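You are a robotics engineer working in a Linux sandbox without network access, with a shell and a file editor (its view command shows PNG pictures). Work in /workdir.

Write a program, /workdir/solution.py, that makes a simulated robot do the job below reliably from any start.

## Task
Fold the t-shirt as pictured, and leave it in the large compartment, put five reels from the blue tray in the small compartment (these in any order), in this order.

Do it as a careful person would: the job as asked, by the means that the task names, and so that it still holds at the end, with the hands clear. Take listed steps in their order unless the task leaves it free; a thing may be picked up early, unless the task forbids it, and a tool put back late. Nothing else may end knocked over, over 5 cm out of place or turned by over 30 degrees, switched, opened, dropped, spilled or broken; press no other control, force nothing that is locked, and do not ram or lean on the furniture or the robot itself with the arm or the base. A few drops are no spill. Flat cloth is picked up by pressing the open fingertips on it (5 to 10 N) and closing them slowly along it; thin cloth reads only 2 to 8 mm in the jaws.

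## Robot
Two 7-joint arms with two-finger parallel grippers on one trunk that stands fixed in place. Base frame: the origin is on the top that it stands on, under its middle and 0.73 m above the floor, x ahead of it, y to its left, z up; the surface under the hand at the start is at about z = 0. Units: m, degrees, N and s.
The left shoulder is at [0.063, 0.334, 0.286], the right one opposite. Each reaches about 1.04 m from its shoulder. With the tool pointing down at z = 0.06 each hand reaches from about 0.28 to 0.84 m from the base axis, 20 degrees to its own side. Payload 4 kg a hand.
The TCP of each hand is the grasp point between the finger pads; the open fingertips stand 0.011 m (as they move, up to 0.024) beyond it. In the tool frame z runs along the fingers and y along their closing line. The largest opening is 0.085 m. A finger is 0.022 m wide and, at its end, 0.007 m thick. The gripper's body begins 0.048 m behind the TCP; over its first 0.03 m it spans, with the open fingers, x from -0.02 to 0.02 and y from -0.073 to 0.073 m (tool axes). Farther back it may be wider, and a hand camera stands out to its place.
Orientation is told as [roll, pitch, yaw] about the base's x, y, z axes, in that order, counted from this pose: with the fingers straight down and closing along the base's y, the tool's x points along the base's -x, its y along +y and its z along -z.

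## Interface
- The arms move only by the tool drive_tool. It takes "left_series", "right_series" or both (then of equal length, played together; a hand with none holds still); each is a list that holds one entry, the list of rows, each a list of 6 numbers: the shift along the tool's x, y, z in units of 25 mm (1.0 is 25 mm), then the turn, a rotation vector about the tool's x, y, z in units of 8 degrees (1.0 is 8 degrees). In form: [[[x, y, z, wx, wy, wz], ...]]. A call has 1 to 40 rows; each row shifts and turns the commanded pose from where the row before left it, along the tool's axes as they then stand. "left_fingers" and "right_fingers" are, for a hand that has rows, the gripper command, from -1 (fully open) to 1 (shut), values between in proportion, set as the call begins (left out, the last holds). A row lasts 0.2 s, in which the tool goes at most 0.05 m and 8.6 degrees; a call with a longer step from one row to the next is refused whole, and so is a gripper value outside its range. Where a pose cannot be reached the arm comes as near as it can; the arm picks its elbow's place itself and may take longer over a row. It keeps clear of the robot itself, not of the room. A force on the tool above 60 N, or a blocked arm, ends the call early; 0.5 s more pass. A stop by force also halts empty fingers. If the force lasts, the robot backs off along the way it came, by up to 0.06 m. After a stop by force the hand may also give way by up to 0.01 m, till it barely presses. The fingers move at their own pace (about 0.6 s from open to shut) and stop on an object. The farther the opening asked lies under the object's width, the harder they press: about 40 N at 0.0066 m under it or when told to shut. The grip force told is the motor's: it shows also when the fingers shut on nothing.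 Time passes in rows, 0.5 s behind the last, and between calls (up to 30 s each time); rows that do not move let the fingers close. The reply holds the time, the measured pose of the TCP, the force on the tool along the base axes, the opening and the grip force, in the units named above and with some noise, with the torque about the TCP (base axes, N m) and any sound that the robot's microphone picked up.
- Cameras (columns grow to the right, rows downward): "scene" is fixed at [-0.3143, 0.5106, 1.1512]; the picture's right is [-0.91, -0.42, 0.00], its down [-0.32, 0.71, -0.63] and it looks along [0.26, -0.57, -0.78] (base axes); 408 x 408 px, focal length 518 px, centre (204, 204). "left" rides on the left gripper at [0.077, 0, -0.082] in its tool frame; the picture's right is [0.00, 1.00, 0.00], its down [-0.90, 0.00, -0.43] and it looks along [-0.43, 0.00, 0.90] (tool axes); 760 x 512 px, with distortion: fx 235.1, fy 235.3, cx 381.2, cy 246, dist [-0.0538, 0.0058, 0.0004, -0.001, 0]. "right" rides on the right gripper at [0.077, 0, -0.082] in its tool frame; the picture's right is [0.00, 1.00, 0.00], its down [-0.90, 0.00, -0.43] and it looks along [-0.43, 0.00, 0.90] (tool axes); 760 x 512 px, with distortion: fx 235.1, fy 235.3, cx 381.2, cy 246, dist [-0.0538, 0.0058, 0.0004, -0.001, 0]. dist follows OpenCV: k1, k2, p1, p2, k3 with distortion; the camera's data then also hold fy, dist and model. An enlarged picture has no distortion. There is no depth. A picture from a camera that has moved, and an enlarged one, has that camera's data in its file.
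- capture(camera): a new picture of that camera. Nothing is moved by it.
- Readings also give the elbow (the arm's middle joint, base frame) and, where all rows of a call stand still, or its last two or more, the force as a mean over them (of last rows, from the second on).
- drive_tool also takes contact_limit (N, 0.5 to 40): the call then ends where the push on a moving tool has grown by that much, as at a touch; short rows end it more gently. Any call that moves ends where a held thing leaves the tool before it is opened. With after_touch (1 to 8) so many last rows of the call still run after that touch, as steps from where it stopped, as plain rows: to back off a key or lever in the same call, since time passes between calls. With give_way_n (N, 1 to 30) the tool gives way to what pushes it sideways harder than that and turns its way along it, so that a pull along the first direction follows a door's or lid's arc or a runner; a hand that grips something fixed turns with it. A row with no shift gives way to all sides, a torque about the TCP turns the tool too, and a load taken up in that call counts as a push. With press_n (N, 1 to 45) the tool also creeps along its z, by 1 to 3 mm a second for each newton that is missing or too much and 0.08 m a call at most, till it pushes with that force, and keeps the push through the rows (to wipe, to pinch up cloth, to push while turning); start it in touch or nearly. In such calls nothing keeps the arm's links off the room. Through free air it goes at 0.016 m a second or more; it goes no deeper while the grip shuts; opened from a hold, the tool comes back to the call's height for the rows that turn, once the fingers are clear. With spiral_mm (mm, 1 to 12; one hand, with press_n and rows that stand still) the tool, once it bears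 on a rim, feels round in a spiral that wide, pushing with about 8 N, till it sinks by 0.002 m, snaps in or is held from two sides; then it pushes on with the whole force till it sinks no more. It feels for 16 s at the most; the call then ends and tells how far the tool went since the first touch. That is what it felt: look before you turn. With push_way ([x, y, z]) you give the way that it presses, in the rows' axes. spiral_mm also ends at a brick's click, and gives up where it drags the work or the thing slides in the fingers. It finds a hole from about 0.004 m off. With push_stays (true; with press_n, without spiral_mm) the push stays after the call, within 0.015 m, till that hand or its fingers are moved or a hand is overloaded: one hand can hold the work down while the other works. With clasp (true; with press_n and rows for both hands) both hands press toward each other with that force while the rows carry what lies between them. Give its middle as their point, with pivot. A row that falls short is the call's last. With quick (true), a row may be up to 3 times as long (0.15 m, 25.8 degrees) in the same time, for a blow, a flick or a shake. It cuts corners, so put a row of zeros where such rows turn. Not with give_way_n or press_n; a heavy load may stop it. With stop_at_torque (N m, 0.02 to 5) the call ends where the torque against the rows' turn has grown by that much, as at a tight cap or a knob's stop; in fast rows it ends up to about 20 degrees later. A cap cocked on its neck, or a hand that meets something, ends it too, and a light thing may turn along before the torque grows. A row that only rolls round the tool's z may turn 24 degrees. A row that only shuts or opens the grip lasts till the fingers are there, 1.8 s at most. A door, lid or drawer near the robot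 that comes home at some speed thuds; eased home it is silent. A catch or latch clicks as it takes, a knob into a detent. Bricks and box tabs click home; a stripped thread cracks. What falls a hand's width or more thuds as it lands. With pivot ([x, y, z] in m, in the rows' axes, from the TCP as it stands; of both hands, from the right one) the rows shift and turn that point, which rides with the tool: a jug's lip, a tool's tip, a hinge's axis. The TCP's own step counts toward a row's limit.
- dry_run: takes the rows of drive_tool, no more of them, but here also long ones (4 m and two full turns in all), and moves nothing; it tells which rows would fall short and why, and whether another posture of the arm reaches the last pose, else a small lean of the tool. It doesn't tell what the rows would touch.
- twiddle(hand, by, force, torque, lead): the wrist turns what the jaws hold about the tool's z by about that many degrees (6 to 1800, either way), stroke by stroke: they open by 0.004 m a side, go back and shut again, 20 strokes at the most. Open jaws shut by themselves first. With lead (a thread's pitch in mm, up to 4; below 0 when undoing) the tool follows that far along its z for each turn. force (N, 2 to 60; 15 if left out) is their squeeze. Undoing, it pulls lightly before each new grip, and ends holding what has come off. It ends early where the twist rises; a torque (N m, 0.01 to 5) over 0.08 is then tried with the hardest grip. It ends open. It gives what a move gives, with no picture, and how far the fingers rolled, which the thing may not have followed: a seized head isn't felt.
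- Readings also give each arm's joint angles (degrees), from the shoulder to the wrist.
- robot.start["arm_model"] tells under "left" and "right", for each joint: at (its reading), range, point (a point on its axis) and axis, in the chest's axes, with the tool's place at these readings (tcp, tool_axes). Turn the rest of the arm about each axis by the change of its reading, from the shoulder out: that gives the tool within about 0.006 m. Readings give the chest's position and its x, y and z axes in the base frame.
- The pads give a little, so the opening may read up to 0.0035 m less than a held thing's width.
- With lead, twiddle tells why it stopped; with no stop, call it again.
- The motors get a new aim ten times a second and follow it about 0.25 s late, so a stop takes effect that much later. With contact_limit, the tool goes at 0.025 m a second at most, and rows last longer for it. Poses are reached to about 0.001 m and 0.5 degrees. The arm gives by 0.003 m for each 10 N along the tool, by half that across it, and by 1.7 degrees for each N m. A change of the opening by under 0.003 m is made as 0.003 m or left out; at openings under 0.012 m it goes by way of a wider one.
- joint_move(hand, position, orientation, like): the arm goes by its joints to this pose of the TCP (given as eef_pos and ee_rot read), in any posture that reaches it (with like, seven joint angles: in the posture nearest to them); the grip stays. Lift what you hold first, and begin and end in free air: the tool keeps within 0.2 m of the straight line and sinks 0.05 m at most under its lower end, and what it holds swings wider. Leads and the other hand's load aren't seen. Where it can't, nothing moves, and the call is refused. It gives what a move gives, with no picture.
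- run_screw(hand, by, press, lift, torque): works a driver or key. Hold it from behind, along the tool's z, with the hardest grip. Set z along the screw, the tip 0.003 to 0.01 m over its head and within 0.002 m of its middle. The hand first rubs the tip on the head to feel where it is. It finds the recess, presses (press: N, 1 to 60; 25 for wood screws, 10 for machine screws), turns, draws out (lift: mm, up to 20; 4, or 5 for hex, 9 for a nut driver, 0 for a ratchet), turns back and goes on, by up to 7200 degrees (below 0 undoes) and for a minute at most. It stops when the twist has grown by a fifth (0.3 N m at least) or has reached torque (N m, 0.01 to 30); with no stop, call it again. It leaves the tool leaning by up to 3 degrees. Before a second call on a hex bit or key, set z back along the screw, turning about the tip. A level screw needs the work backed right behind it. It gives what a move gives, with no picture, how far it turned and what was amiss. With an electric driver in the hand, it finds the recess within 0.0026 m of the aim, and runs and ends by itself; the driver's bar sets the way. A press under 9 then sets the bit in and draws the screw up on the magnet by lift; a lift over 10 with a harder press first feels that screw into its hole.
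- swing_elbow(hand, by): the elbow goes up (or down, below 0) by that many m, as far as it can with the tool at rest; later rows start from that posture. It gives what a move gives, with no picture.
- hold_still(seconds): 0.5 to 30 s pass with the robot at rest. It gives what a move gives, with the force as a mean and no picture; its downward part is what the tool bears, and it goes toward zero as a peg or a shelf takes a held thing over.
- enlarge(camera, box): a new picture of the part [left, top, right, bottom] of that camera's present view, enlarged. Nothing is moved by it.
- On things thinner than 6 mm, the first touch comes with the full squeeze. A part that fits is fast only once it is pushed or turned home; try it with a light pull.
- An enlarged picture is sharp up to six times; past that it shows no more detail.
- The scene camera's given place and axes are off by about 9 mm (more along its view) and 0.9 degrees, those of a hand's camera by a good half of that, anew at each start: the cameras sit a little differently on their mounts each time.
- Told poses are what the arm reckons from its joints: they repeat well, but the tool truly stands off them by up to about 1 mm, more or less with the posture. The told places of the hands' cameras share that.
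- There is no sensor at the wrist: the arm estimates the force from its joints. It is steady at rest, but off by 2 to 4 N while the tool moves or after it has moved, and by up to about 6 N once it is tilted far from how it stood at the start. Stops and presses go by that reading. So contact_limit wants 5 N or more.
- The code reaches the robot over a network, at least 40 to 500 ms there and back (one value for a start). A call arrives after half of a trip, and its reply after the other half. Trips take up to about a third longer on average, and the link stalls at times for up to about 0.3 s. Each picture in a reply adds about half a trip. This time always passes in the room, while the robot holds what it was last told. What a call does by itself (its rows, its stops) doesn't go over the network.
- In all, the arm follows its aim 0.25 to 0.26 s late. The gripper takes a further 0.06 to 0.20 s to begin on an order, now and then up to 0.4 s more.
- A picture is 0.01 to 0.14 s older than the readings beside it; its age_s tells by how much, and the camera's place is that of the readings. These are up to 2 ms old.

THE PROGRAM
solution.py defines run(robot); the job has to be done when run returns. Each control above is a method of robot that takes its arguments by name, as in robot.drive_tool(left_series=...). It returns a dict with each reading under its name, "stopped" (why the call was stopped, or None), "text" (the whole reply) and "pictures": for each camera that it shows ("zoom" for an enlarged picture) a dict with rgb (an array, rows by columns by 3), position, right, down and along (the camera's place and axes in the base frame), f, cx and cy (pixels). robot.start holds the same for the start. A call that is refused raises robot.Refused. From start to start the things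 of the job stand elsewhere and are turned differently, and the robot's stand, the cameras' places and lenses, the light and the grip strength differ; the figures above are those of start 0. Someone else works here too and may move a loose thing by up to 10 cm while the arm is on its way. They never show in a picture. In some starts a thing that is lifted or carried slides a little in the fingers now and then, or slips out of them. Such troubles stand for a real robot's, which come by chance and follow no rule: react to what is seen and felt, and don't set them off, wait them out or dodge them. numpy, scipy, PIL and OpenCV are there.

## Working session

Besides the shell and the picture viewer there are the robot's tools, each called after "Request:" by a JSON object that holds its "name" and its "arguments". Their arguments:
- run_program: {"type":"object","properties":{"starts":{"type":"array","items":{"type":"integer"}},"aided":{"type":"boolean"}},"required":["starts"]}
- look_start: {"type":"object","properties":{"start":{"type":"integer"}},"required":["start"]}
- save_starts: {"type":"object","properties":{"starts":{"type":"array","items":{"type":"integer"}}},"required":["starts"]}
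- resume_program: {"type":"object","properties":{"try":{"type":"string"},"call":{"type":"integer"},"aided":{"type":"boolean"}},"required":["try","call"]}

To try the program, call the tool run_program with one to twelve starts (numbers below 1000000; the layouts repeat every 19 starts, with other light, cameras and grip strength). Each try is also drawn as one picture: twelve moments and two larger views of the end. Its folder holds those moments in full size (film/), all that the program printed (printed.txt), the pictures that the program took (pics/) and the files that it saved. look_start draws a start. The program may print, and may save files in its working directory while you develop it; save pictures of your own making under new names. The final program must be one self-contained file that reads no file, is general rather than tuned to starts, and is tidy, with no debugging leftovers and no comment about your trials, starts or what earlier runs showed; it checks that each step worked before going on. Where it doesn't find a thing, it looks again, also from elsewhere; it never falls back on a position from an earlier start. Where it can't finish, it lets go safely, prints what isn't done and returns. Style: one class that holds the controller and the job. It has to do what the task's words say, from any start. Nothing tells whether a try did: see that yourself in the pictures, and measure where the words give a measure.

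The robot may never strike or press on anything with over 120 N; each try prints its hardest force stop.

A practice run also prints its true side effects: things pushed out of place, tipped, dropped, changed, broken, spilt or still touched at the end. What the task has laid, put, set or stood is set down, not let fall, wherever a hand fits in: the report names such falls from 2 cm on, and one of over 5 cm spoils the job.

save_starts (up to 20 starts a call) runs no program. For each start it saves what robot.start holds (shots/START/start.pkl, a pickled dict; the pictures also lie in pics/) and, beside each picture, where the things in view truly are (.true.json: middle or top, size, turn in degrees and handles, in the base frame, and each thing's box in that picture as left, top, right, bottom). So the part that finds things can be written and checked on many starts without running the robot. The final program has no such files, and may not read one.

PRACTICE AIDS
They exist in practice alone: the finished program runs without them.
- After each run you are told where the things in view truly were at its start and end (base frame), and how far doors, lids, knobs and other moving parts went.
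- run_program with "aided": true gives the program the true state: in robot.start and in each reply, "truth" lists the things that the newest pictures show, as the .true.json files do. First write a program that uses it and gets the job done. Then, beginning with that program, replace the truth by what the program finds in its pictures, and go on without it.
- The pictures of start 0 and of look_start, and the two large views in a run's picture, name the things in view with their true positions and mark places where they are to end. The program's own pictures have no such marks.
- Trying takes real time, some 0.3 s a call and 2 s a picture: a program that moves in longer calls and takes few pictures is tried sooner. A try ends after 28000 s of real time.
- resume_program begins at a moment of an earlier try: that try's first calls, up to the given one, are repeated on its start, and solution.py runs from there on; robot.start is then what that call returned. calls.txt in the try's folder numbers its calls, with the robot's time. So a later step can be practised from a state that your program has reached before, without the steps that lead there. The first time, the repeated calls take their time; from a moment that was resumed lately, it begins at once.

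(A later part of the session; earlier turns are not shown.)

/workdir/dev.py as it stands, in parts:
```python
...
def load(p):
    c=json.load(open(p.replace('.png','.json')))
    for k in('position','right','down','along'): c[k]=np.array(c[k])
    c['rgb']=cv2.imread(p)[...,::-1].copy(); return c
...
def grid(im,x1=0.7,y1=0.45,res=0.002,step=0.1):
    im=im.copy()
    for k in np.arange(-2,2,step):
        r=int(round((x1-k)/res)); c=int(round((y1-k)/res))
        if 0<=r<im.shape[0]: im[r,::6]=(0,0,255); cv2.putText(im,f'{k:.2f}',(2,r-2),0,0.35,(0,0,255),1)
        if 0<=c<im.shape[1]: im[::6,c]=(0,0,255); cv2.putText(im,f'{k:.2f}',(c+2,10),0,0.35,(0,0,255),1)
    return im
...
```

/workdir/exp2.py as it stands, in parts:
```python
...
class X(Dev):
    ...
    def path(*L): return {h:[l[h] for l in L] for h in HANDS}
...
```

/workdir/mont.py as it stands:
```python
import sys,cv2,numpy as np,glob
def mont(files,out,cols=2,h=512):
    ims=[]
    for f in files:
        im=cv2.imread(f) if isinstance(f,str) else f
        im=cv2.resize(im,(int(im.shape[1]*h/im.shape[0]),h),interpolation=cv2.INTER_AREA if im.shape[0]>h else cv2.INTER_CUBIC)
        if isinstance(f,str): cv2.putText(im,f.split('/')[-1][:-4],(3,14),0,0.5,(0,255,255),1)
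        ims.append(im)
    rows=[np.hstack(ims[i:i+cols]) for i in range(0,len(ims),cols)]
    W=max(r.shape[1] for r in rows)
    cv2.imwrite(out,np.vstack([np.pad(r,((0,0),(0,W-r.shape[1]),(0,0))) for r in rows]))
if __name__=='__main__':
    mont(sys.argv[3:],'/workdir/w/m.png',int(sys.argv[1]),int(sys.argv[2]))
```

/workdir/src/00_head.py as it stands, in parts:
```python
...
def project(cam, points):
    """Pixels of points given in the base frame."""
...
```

```bash
cd /workdir; grep -v "shirt\|stops so" runs/008_start2/log.txt| cut -c1-150 | tail -22; grep -h "stopped\|!!" runs/008_start*/log.txt | grep -v "stops so far: 1, the hardest at 60 N'\]" | cut -c1-190; python3 mont.py 4 330 runs/008_start{0,2,5,6,14,16,17,18}/d01* runs/008_start0/d02* $(ls runs/008_start0/pics/*.png | grep -v zoom | tail -5 | head -4)
```

```text
#24 [59.1 +1.7 re27] r [0.315,-0.18,0.23] [7,81,-92] F[-1.1,-1.1,-1.0] g0.0032 33 q[-82,91,-84,140,20,24,77] 
#25 [65.2 +6.1 re123] l [0.54,0.081,0.04] [0,0,0] F[1.3,-1.2,0.1] g0.0036 7 q[20,49,-10,85,10,47,144] 
#25 [65.2 +6.1 re123] r [0.541,-0.359,0.039] [0,0,-90] F[0.0,0.7,0.3] g0.0032 32 q[-35,57,-55,97,56,57,48] 
#26 [66.5 +1.3 re21] l [0.539,0.081,0.04] [0,0,0] F[1.1,-0.4,-0.1] g0.0404 0 q[21,48,-10,85,10,46,144] 
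#26 [66.5 +1.3 re21] r [0.54,-0.359,0.04] [0,0,-90] F[0.1,-0.1,0.7] g0.04 0 q[-35,57,-55,97,56,57,48] 
#27 [71.7 +5.2 re29] l [0.33,0.17,0.33] [0,0,0] F[0.8,-0.1,0.4] g0.0404 0 q[14,1,-16,101,0,77,149] 
#27 [71.7 +5.2 re29] r [0.33,-0.522,0.329] [0,0,0] F[0.5,0.0,-0.4] g0.04 0 q[-47,3,-12,98,0,77,-145] 
#28 [74.7 +3.0 re5] l [0.379,-0.14,0.399] [0,5,0] F[0.2,-0.6,-0.5] g0.0852 0 q[49,45,-20,22,10,115,120] 
#31 [80.1 +5.4 re7] l [0.298,-0.009,0.045] [0,0,180] F[0.9,1.0,0.8] g0.0404 0 q[81,41,38,113,-40,39,-16] 
#31 [80.1 +5.4 re7] r [0.304,-0.293,0.046] [0,-4,-180] F[-0.4,0.7,-0.6] g0.04 0 q[-13,30,-28,138,37,21,-47] 
#32 [82.2 +2.1 re21] l [0.298,-0.009,0.025] [0,0,180] F[0.3,-0.9,1.9] g0.0404 0 q[80,43,37,113,-43,37,-14] 
#32 [82.2 +2.1 re21] r [0.306,-0.292,0.025] [0,-4,-180] F[0.1,0.0,1.9] g0.04 0 q[-8,33,-21,139,41,16,-50] 
#33 [83.7 +1.5 re22] l [0.299,-0.011,0.026] [0,0,180] F[0.2,-1.9,6.1] g0.0032 35 q[80,43,37,113,-43,37,-14] 
#33 [83.7 +1.5 re22] r [0.306,-0.291,0.027] [0,-4,-180] F[-1.2,4.8,6.6] g0.0032 35 q[-9,33,-22,139,41,16,-50] 
#36 [88.9 +5.2 re82] l [0.581,0.0,0.423] [7,14,-179] F[0.0,-3.1,-0.2] g0.0032 34 q[52,37,54,41,-34,95,-17] stopped in row 20 (left hand): the force on
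#36 [88.9 +5.2 re82] r [0.573,-0.28,0.452] [0,11,180] F[-4.4,0.8,-2.5] g0.0032 35 q[-16,27,-47,52,24,97,-20] stopped in row 20 (left hand): the force 
#39 [90.8 +1.9 re28] l [0.581,0.001,0.423] [6,14,-179] F[-2.0,0.5,0.7] g0.04 0 q[52,38,54,41,-34,95,-17] 
#39 [90.8 +1.9 re28] r [0.573,-0.281,0.453] [0,10,180] F[-1.5,1.2,0.3] g0.0404 0 q[-16,27,-46,51,24,98,-20] 
#40 [94.3 +3.5 re23] l [0.331,0.172,0.329] [0,0,0] F[0.4,0.0,0.2] g0.04 0 q[-41,20,-93,100,20,81,125] 
#40 [94.3 +3.5 re23] r [0.329,-0.52,0.332] [0,0,0] F[0.1,2.1,-0.2] g0.0404 0 q[-47,3,-12,98,0,78,-145] 
#41 [99.5 +5.2 re8] l [0.331,0.172,0.329] [0,0,-1] F[0.5,-0.8,0.1] g0.04 0 q[10,1,-19,101,0,77,150] 
#42 [101.9 +2.4 re4] l [0.38,-0.14,0.4] [0,5,0] F[1.5,1.7,1.4] g0.0852 0 q[48,45,-24,22,14,116,119] 
#36 [92.7 +5.1 re77] l [0.586,0.002,0.416] [-11,6,90] F[-0.1,-6.4,-0.9] g0.0032 22 q[36,37,11,35,-7,95,60] stopped in row 19 (right hand): the force on the tool passed
#36 [92.7 +5.1 re77] r [0.582,-0.282,0.44] [4,8,-142] F[-0.3,3.9,0.8] g0.004 22 q[-20,32,-58,50,30,100,14] stopped in row 19 (right hand): the force on the tool passed
#36 [84.1 +5.2 re75] l [0.574,0.002,0.405] [4,11,180] F[-3.0,-2.5,2.3] g0.0032 31 q[51,39,54,40,-34,98,-17] stopped in row 20 (right hand): the force on the tool passed
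#36 [84.1 +5.2 re75] r [0.572,-0.28,0.442] [0,10,180] F[-1.8,2.9,-1.0] g0.0032 31 q[-4,23,-18,54,9,93,-11] stopped in row 20 (right hand): the force on the tool passed
#36 [97.1 +5.8 re76] l [0.586,0.003,0.413] [-11,6,90] F[3.1,-0.6,-1.6] g0.0027 42 q[35,36,11,36,-7,94,60] stopped in row 19 (right hand): the force on the tool passed
#36 [97.1 +5.8 re76] r [0.582,-0.283,0.437] [3,7,-142] F[0.3,-1.2,2.5] g0.0036 10 q[-11,27,-32,50,14,96,23] stopped in row 19 (right hand): the force on the tool passed
#37 [101.9 +5.2 re61] l [0.582,-0.002,0.432] [7,14,180] F[0.0,-3.0,-1.0] g0.004 24 q[51,37,52,40,-33,95,-17] stopped in row 19 (left hand): the force on the tool passed 
#37 [101.9 +5.2 re61] r [0.572,-0.284,0.433] [0,10,180] F[-8.6,-3.5,-3.0] g0.0036 24 q[-18,27,-49,56,25,95,-21] stopped in row 19 (left hand): the force on the tool passed 
#36 [88.9 +5.2 re82] l [0.581,0.0,0.423] [7,14,-179] F[0.0,-3.1,-0.2] g0.0032 34 q[52,37,54,41,-34,95,-17] stopped in row 20 (left hand): the force on the tool passed 
#36 [88.9 +5.2 re82] r [0.573,-0.28,0.452] [0,11,180] F[-4.4,0.8,-2.5] g0.0032 35 q[-16,27,-47,52,24,97,-20] stopped in row 20 (left hand): the force on the tool passed 
#36 [91.9 +5.2 re68] l [0.583,0.001,0.413] [-11,5,90] F[-0.4,-0.8,-0.7] g0.002 30 q[36,37,11,35,-7,96,60] stopped in row 20 (right hand): the force on the tool passed
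#36 [91.9 +5.2 re68] r [0.58,-0.28,0.429] [3,7,-141] F[-1.7,1.2,1.4] g0.0036 10 q[-9,27,-28,51,12,96,25] stopped in row 20 (right hand): the force on the tool passed
#36 [92.4 +5.1 re54] l [0.578,0.003,0.405] [5,12,-179] F[0.6,-0.8,-2.6] g0.0037 3 q[53,38,54,43,-33,95,-17] stopped in row 20 (right hand): the force on the tool passed
#36 [92.4 +5.1 re54] r [0.572,-0.28,0.441] [0,9,-180] F[2.9,2.1,-1.9] g0.0037 21 q[-5,23,-20,54,9,94,-11] stopped in row 20 (right hand): the force on the tool passed
```

View /workdir/w/m.png

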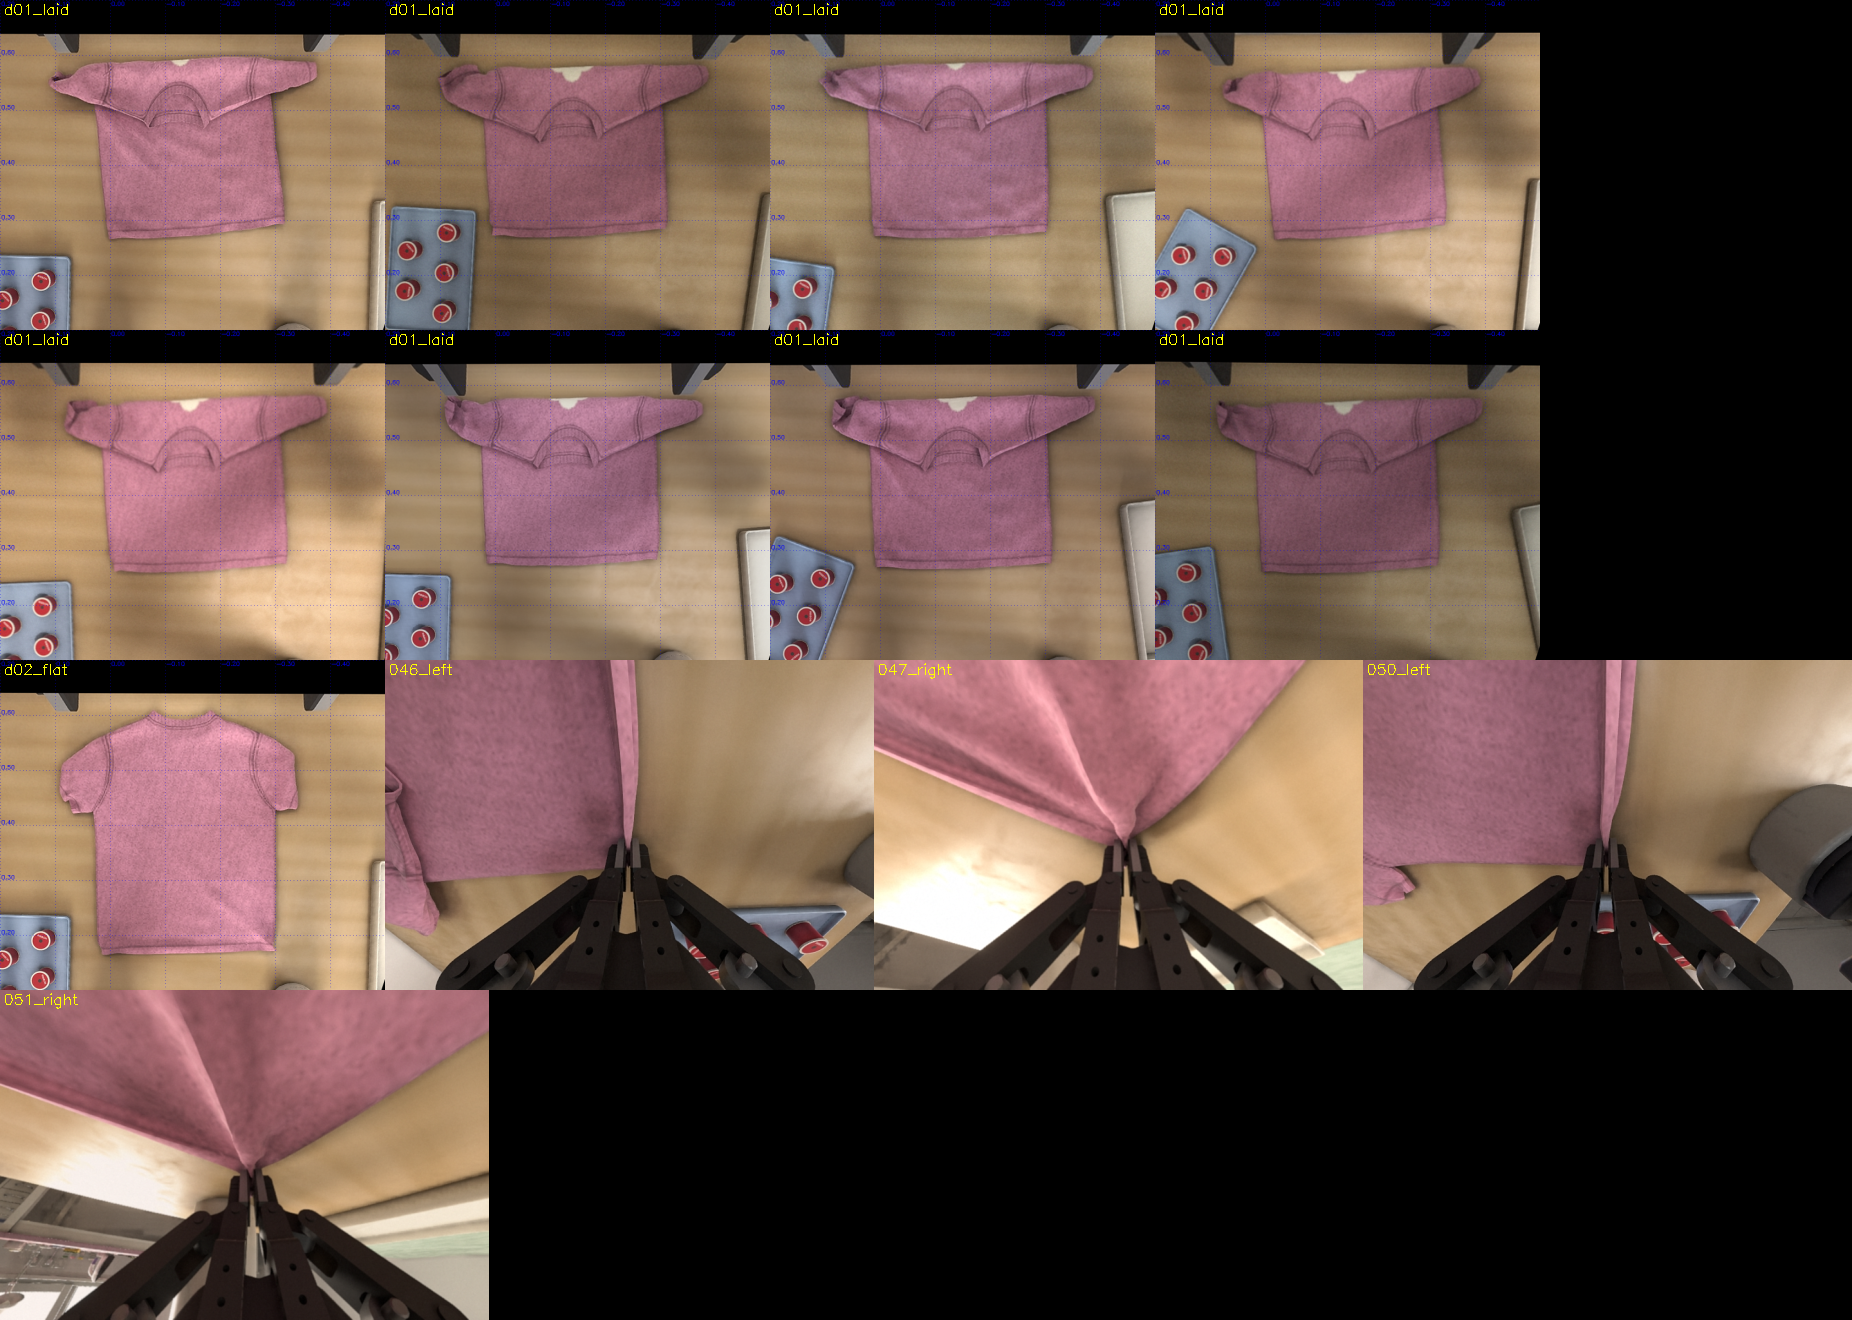

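```bash
cd /workdir; cat > src/10_view.py <<'EOF'

# ---------------------------------------------------------------- seeing

def chroma(rgb, blur=1.0):
    """Log red/green and log blue/green: nearly the same in light and in shade."""
    log = np.log(cv2.GaussianBlur(rgb.astype(np.float32), (0, 0), blur) + 4)
    return np.dstack([log[..., 0] - log[..., 1], log[..., 2] - log[..., 1]])


def disc(radius):
    return cv2.getStructuringElement(cv2.MORPH_ELLIPSE, (2 * int(radius) + 1,) * 2)


def opened(mask, radius):
    return cv2.morphologyEx(mask.astype(np.uint8), cv2.MORPH_OPEN, disc(radius)) > 0


def closed(mask, radius):
    return cv2.morphologyEx(mask.astype(np.uint8), cv2.MORPH_CLOSE, disc(radius)) > 0


def largest(mask):
    count, labels, stats, _ = cv2.connectedComponentsWithStats(mask.astype(np.uint8))
    return labels == 1 + np.argmax(stats[1:, cv2.CC_STAT_AREA]) if count > 1 else mask.astype(bool)


class TopView:
    """A picture redrawn as seen from straight above, on the level plane at height z."""

    def __init__(self, cam, wood, area=(0.0, 0.66, -0.62, 0.36), z=0.003, res=0.001):
        self.cam, self.z, self.res = cam, z, res
        self.corner = np.array([area[1], area[3]])
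        x, y = np.meshgrid(np.arange(area[1], area[0], -res), np.arange(area[3], area[2], -res), indexing="ij")
        self.grid = np.dstack([x, y])
        pixels = project(cam, np.dstack([x, y, np.full_like(x, z)])).astype(np.float32)
        height, width = cam["rgb"].shape[:2]
        self.seen = ((pixels > 0.5) & (pixels < [width - 1.5, height - 1.5])).all(-1)
        self.rgb = cv2.remap(cam["rgb"], pixels[..., 0], pixels[..., 1], cv2.INTER_CUBIC,
                             borderMode=cv2.BORDER_REPLICATE)
        self.light = cv2.GaussianBlur(self.rgb.astype(np.float32).mean(-1), (0, 0), 1.0)
        self.tint = chroma(self.rgb, 1.2) - wood

    def xy(self, cells):
        return self.corner - np.asarray(cells, float) * self.res

    def cell(self, xy):
        return (self.corner - np.asarray(xy, float)) / self.res

    def sample(self, image, xy):
        cells = np.moveaxis(self.cell(xy), -1, 0)
        return ndimage.map_coordinates(image.astype(np.float32, copy=False), cells, order=1, mode="nearest")

    def outline(self, mask):
        """The border of a region as a closed chain of points."""
        chains = cv2.findContours(mask.astype(np.uint8), cv2.RETR_EXTERNAL, cv2.CHAIN_APPROX_NONE)[0]
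        return self.xy(max(chains, key=len)[:, 0, ::-1])

    def pink(self):
        red, blue = self.tint[..., 0], self.tint[..., 1]
        return self.seen & (red > 0.06) & (red < 0.75) & (blue + 0.4 * red > 0.36) & (blue > 0.6 * red + 0.05)

    def cloth(self):
        """The shirt's region, with its print."""
        pink = largest(opened(self.pink(), 0.003 / self.res))
        pale = (self.tint[..., 0] < -0.08) & (self.tint[..., 1] > 0.12) & closed(pink, 0.03 / self.res)
        return ndimage.binary_fill_holes(largest(closed(pink | pale, 0.002 / self.res)))

EOF
cat > w/col.py <<'EOF'
import sys; sys.path.insert(0,'/workdir')
from dev import *
out=[]
for i in range(19):
  for h in('left','right'):
    c=load(f'shots/{i}/pics/000_{h}.png')
    v=TopView(c,0,area=(0.1,0.64,-0.78,0.38),res=0.002)
    t=v.tint[v.seen]; w=np.median(t[(t[:,1]<np.percentile(t[:,1],40))],0)
    v=TopView(c,w,area=(0.1,0.64,-0.78,0.38),res=0.002); m=v.pink()
    hm=m&(v.grid[...,0]<0.3)&(v.grid[...,1]<-0.04)
    t=v.tint[opened(hm,2)]
    if len(t)>50: print(i,h,w.round(2),'pink',np.percentile(t,[5,50,95],axis=0).T.round(2).tolist())
for f in sorted(glob.glob('runs/008_start*/pics/*zoom.png'))[::2]+glob.glob('runs/008_start0/pics/*zoom.png')[:2]+glob.glob('runs/007_start*/pics/*zoom.png'):
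    c=load(f); v=TopView(c,0,area=(0.1,0.64,-0.45,0.2)); t=v.tint[v.seen]; w=np.median(t[(t[:,1]<np.percentile(t[:,1],40))],0)
    t0=time.time(); v=TopView(c,w,area=(0.1,0.64,-0.45,0.2)); m=v.cloth(); t0=time.time()-t0
    t=v.tint[opened(m,2)];print(f[5:18],w.round(2),'pink',np.percentile(t,[5,50,95],axis=0).T.astype(float).round(2).tolist(),round(t0,2))
    im=v.rgb.copy(); im[m&~ndimage.binary_erosion(m)]=(0,255,0); im[v.pink()&~m]=(0,0,255); out.append(im[...,::-1])
import mont; mont.mont(out[:12],'w/m.png',4,360)
EOF
python3 w/col.py | cut -c1-150 | tail -16
```

```text
17 right [ 0.2  -0.27] pink [[0.19, 0.26, 0.32], [0.32, 0.41, 0.44]]
18 right [ 0.17 -0.28] pink [[0.18, 0.22, 0.27], [0.39, 0.43, 0.45]]
008_start0/pi [ 0.2  -0.32] pink [[0.18, 0.21, 0.24], [0.42, 0.44, 0.45]] 0.16
008_start14/p [ 0.22 -0.32] pink [[0.19, 0.21, 0.24], [0.41, 0.43, 0.44]] 0.16
008_start16/p [ 0.17 -0.25] pink [[0.19, 0.22, 0.24], [0.42, 0.43, 0.44]] 0.15
008_start17/p [ 0.2  -0.25] pink [[0.19, 0.22, 0.24], [0.41, 0.43, 0.45]] 0.16
008_start18/p [ 0.17 -0.3 ] pink [[0.2, 0.22, 0.25], [0.42, 0.44, 0.45]] 0.16
008_start2/pi [ 0.2  -0.33] pink [[0.19, 0.22, 0.24], [0.41, 0.43, 0.44]] 0.16
008_start5/pi [ 0.16 -0.29] pink [[0.18, 0.21, 0.24], [0.41, 0.44, 0.46]] 0.16
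008_start6/pi [ 0.2 -0.3] pink [[0.19, 0.22, 0.24], [0.41, 0.43, 0.45]] 0.16
008_start0/pi [ 0.2  -0.31] pink [[0.19, 0.21, 0.23], [0.42, 0.43, 0.44]] 0.16
008_start0/pi [ 0.2  -0.32] pink [[0.18, 0.21, 0.24], [0.42, 0.44, 0.45]] 0.16
007_start1/pi [ 0.2  -0.33] pink [[0.16, 0.21, 0.27], [0.37, 0.44, 0.46]] 0.16
007_start8/pi [ 0.19 -0.28] pink [[0.17, 0.22, 0.27], [0.38, 0.43, 0.46]] 0.16
007_start0/pi [ 0.2  -0.31] pink [[0.19, 0.21, 0.25], [0.42, 0.44, 0.45]] 0.16
007_start18/p [ 0.17 -0.3 ] pink [[0.2, 0.22, 0.24], [0.42, 0.44, 0.46]] 0.16
```

View /workdir/w/m.png

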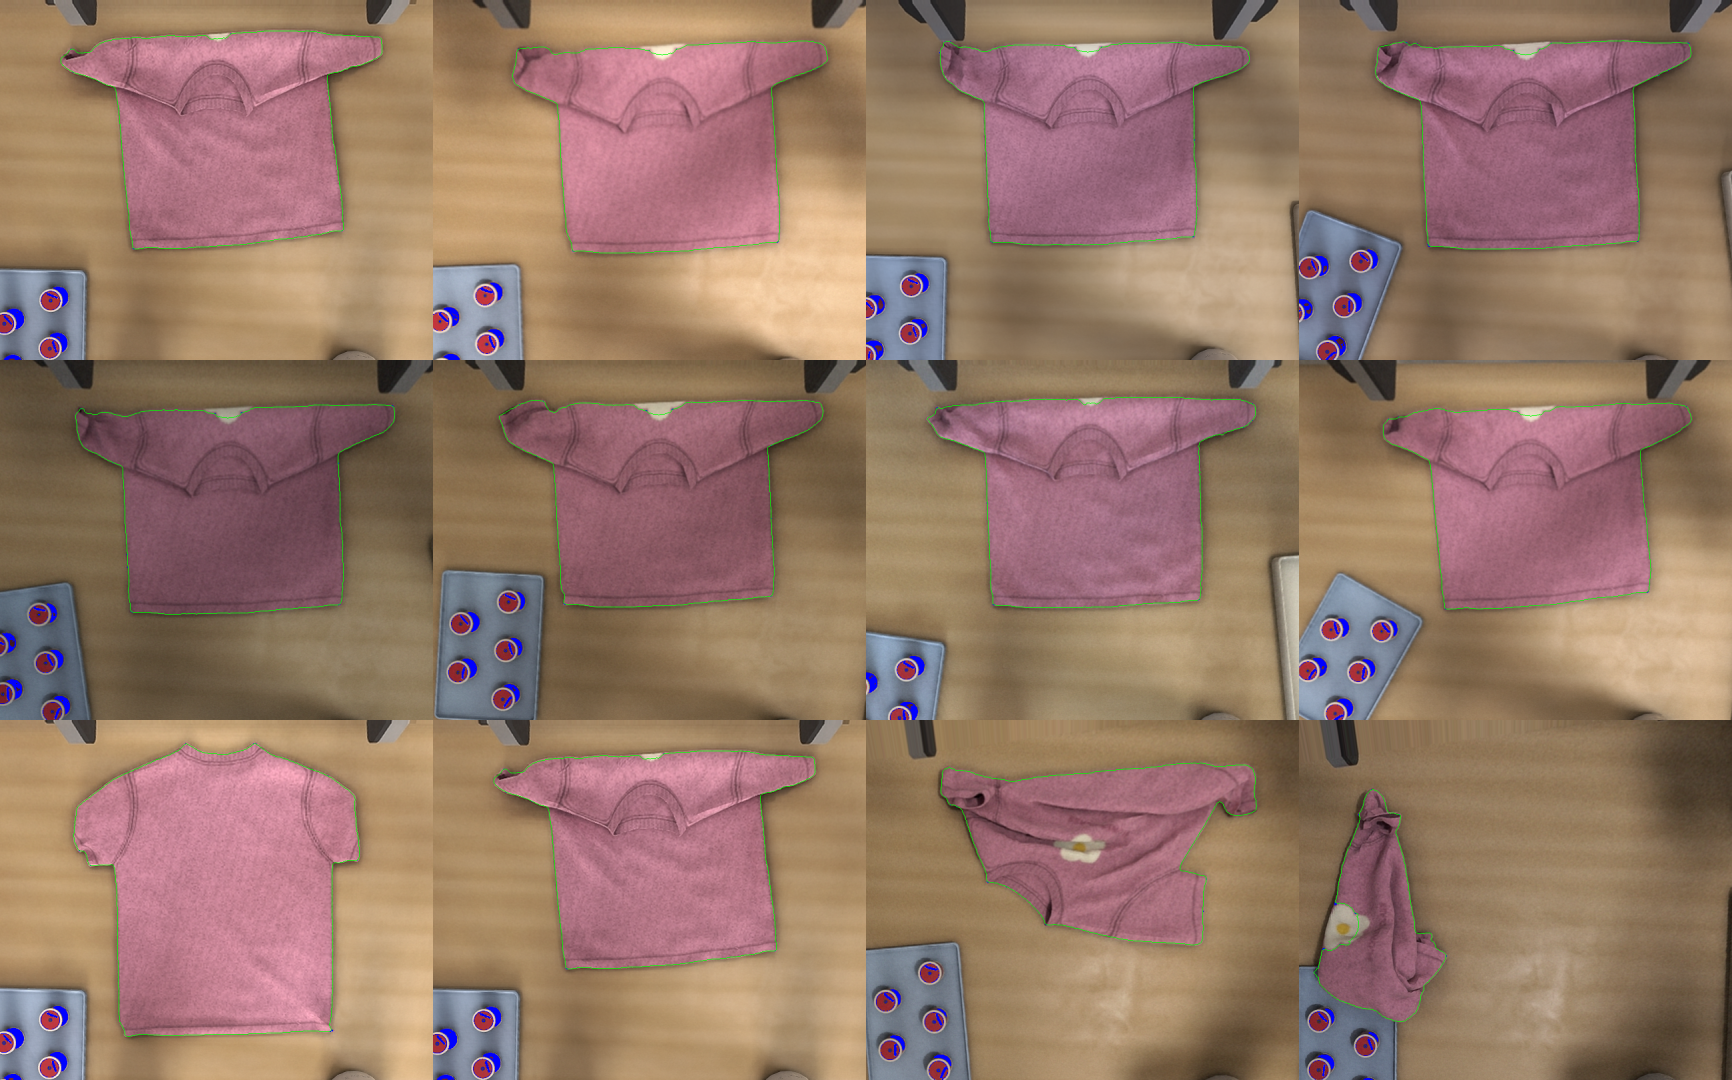

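```bash
cd /workdir; ls; ls runs; wc -l src/*.py dev.py exp2.py; cat src/00_head.py src/10_view.py
```

```text
__pycache__
dev.py
exp1.py
exp2.py
kin.py
lib.py
mont.py
pics
runs
shots
solution.py
src
start0
w
002_start1
003_start0
004_start0
005_start0
005_start1
005_start2
005_start3
006_start0
007_start0
007_start1
007_start18
007_start8
008_start0
008_start14
008_start16
008_start17
008_start18
008_start2
008_start5
008_start6
  108 src/00_head.py
   67 src/10_view.py
  148 src/50_motion.py
   68 src/55_posture.py
   53 dev.py
   74 exp2.py
  518 total
"""Spread and fold a t-shirt, lay it in the kit tray, then move five reels into the tray."""
import cv2
import numpy as np
from scipy import ndimage
from scipy.optimize import least_squares, minimize
from scipy.spatial.transform import Rotation

HANDS = ("left", "right")
SIDE = {"left": 1.0, "right": -1.0}
DOWN = np.diag([-1.0, 1.0, -1.0])   # tool axes with the fingers straight down
UP = np.array([0.0, 0.0, 1.0])
UPPER_ARM, FOREARM = 0.421, 0.314
WRIST = 0.31                        # from the wrist joint to the TCP
OPEN = 0.085                        # largest opening of the jaws
WALL = 0.65                         # x of the wall behind the bench


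class Failed(Exception):
    """A step did not work out."""


# ---------------------------------------------------------------- geometry

def unit(v):
    v = np.asarray(v, float)
    return v / max(np.linalg.norm(v), 1e-12)


def at(xy, z):
    return np.array([xy[0], xy[1], z], float)


def heading(degrees):
    return np.array([np.cos(np.radians(degrees)), np.sin(np.radians(degrees))])


def bearing(v):
    return float(np.degrees(np.arctan2(v[1], v[0])))


def left_of(v):
    return np.array([-v[1], v[0]], float)


def turn(axis, degrees):
    """Rotation matrix about a unit axis."""
    x, y, z = axis
    k = np.array([[0, -z, y], [z, 0, -x], [-y, x, 0]])
    a = np.radians(degrees)
    return np.eye(3) + np.sin(a) * k + (1 - np.cos(a)) * k @ k


def rpy(roll=0.0, pitch=0.0, yaw=0.0):
    return Rotation.from_euler("xyz", [roll, pitch, yaw], degrees=True).as_matrix() @ DOWN


def tool(along, closing):
    """Tool axes from the way the fingers point and their closing line."""
    z = unit(along)
    y = np.asarray(closing, float)
    y = unit(y - z * (y @ z))
    return np.column_stack([np.cross(y, z), y, z])


def rotvec(matrix):
    return Rotation.from_matrix(matrix).as_rotvec()


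def tip_length(gap):
    """How far the fingertips stand beyond the TCP at this opening."""
    return float(np.interp(gap, [0.0, 0.02, 0.043, 0.06, 0.075, OPEN],
                           [0.0243, 0.0238, 0.0217, 0.0187, 0.0148, 0.011]))


def project(cam, points):
    """Pixels of points given in the base frame."""
    d = np.asarray(points, float) - cam["position"]
    depth = np.maximum(d @ cam["along"], 1e-4)
    x, y = d @ cam["right"] / depth, d @ cam["down"] / depth
    if cam.get("dist") is not None:
        k1, k2, p1, p2, k3 = cam["dist"]
        r2 = np.minimum(x * x + y * y, 9.0)
        g = 1 + r2 * (k1 + r2 * (k2 + r2 * k3))
        x, y = (x * g + 2 * p1 * x * y + p2 * (r2 + 2 * x * x),
                y * g + p1 * (r2 + 2 * y * y) + 2 * p2 * x * y)
    return np.stack([cam["cx"] + cam["f"] * x, cam["cy"] + cam.get("fy", cam["f"]) * y], -1)


def rays(cam, pixels):
    """Lines of sight of pixels, in the base frame."""
    pixels = np.asarray(pixels, float)
    x0 = (pixels[..., 0] - cam["cx"]) / cam["f"]
    y0 = (pixels[..., 1] - cam["cy"]) / cam.get("fy", cam["f"])
    x, y = x0, y0
    if cam.get("dist") is not None:
        k1, k2, p1, p2, k3 = cam["dist"]
        for _ in range(10):
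            r2 = x * x + y * y
            g = 1 + r2 * (k1 + r2 * (k2 + r2 * k3))
            x, y = ((x0 - 2 * p1 * x * y - p2 * (r2 + 2 * x * x)) / g,
                    (y0 - p1 * (r2 + 2 * y * y) - 2 * p2 * x * y) / g)
    return x[..., None] * cam["right"] + y[..., None] * cam["down"] + cam["along"]


def on_plane(cam, pixels, z=0.0):
    d = rays(cam, pixels)
    return cam["position"] + d * ((z - cam["position"][2]) / d[..., 2])[..., None]


# ---------------------------------------------------------------- seeing

def chroma(rgb, blur=1.0):
    """Log red/green and log blue/green: nearly the same in light and in shade."""
    log = np.log(cv2.GaussianBlur(rgb.astype(np.float32), (0, 0), blur) + 4)
    return np.dstack([log[..., 0] - log[..., 1], log[..., 2] - log[..., 1]])


def disc(radius):
    return cv2.getStructuringElement(cv2.MORPH_ELLIPSE, (2 * int(radius) + 1,) * 2)


def opened(mask, radius):
    return cv2.morphologyEx(mask.astype(np.uint8), cv2.MORPH_OPEN, disc(radius)) > 0


def closed(mask, radius):
    return cv2.morphologyEx(mask.astype(np.uint8), cv2.MORPH_CLOSE, disc(radius)) > 0


def largest(mask):
    count, labels, stats, _ = cv2.connectedComponentsWithStats(mask.astype(np.uint8))
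    return labels == 1 + np.argmax(stats[1:, cv2.CC_STAT_AREA]) if count > 1 else mask.astype(bool)


class TopView:
    """A picture redrawn as seen from straight above, on the level plane at height z."""

    def __init__(self, cam, wood, area=(0.0, 0.66, -0.62, 0.36), z=0.003, res=0.001):
        self.cam, self.z, self.res = cam, z, res
        self.corner = np.array([area[1], area[3]])
        x, y = np.meshgrid(np.arange(area[1], area[0], -res), np.arange(area[3], area[2], -res), indexing="ij")
        self.grid = np.dstack([x, y])
        pixels = project(cam, np.dstack([x, y, np.full_like(x, z)])).astype(np.float32)
        height, width = cam["rgb"].shape[:2]
        self.seen = ((pixels > 0.5) & (pixels < [width - 1.5, height - 1.5])).all(-1)
        self.rgb = cv2.remap(cam["rgb"], pixels[..., 0], pixels[..., 1], cv2.INTER_CUBIC,
                             borderMode=cv2.BORDER_REPLICATE)
        self.light = cv2.GaussianBlur(self.rgb.astype(np.float32).mean(-1), (0, 0), 1.0)
        self.tint = chroma(self.rgb, 1.2) - wood

    def xy(self, cells):
        return self.corner - np.asarray(cells, float) * self.res

    def cell(self, xy):
        return (self.corner - np.asarray(xy, float)) / self.res

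    def sample(self, image, xy):
        cells = np.moveaxis(self.cell(xy), -1, 0)
        return ndimage.map_coordinates(image.astype(np.float32, copy=False), cells, order=1, mode="nearest")

    def outline(self, mask):
        """The border of a region as a closed chain of points."""
        chains = cv2.findContours(mask.astype(np.uint8), cv2.RETR_EXTERNAL, cv2.CHAIN_APPROX_NONE)[0]
        return self.xy(max(chains, key=len)[:, 0, ::-1])

    def pink(self):
        red, blue = self.tint[..., 0], self.tint[..., 1]
        return self.seen & (red > 0.06) & (red < 0.75) & (blue + 0.4 * red > 0.36) & (blue > 0.6 * red + 0.05)

    def cloth(self):
        """The shirt's region, with its print."""
        pink = largest(opened(self.pink(), 0.003 / self.res))
        pale = (self.tint[..., 0] < -0.08) & (self.tint[..., 1] > 0.12) & closed(pink, 0.03 / self.res)
        return ndimage.binary_fill_holes(largest(closed(pink | pale, 0.002 / self.res)))
```

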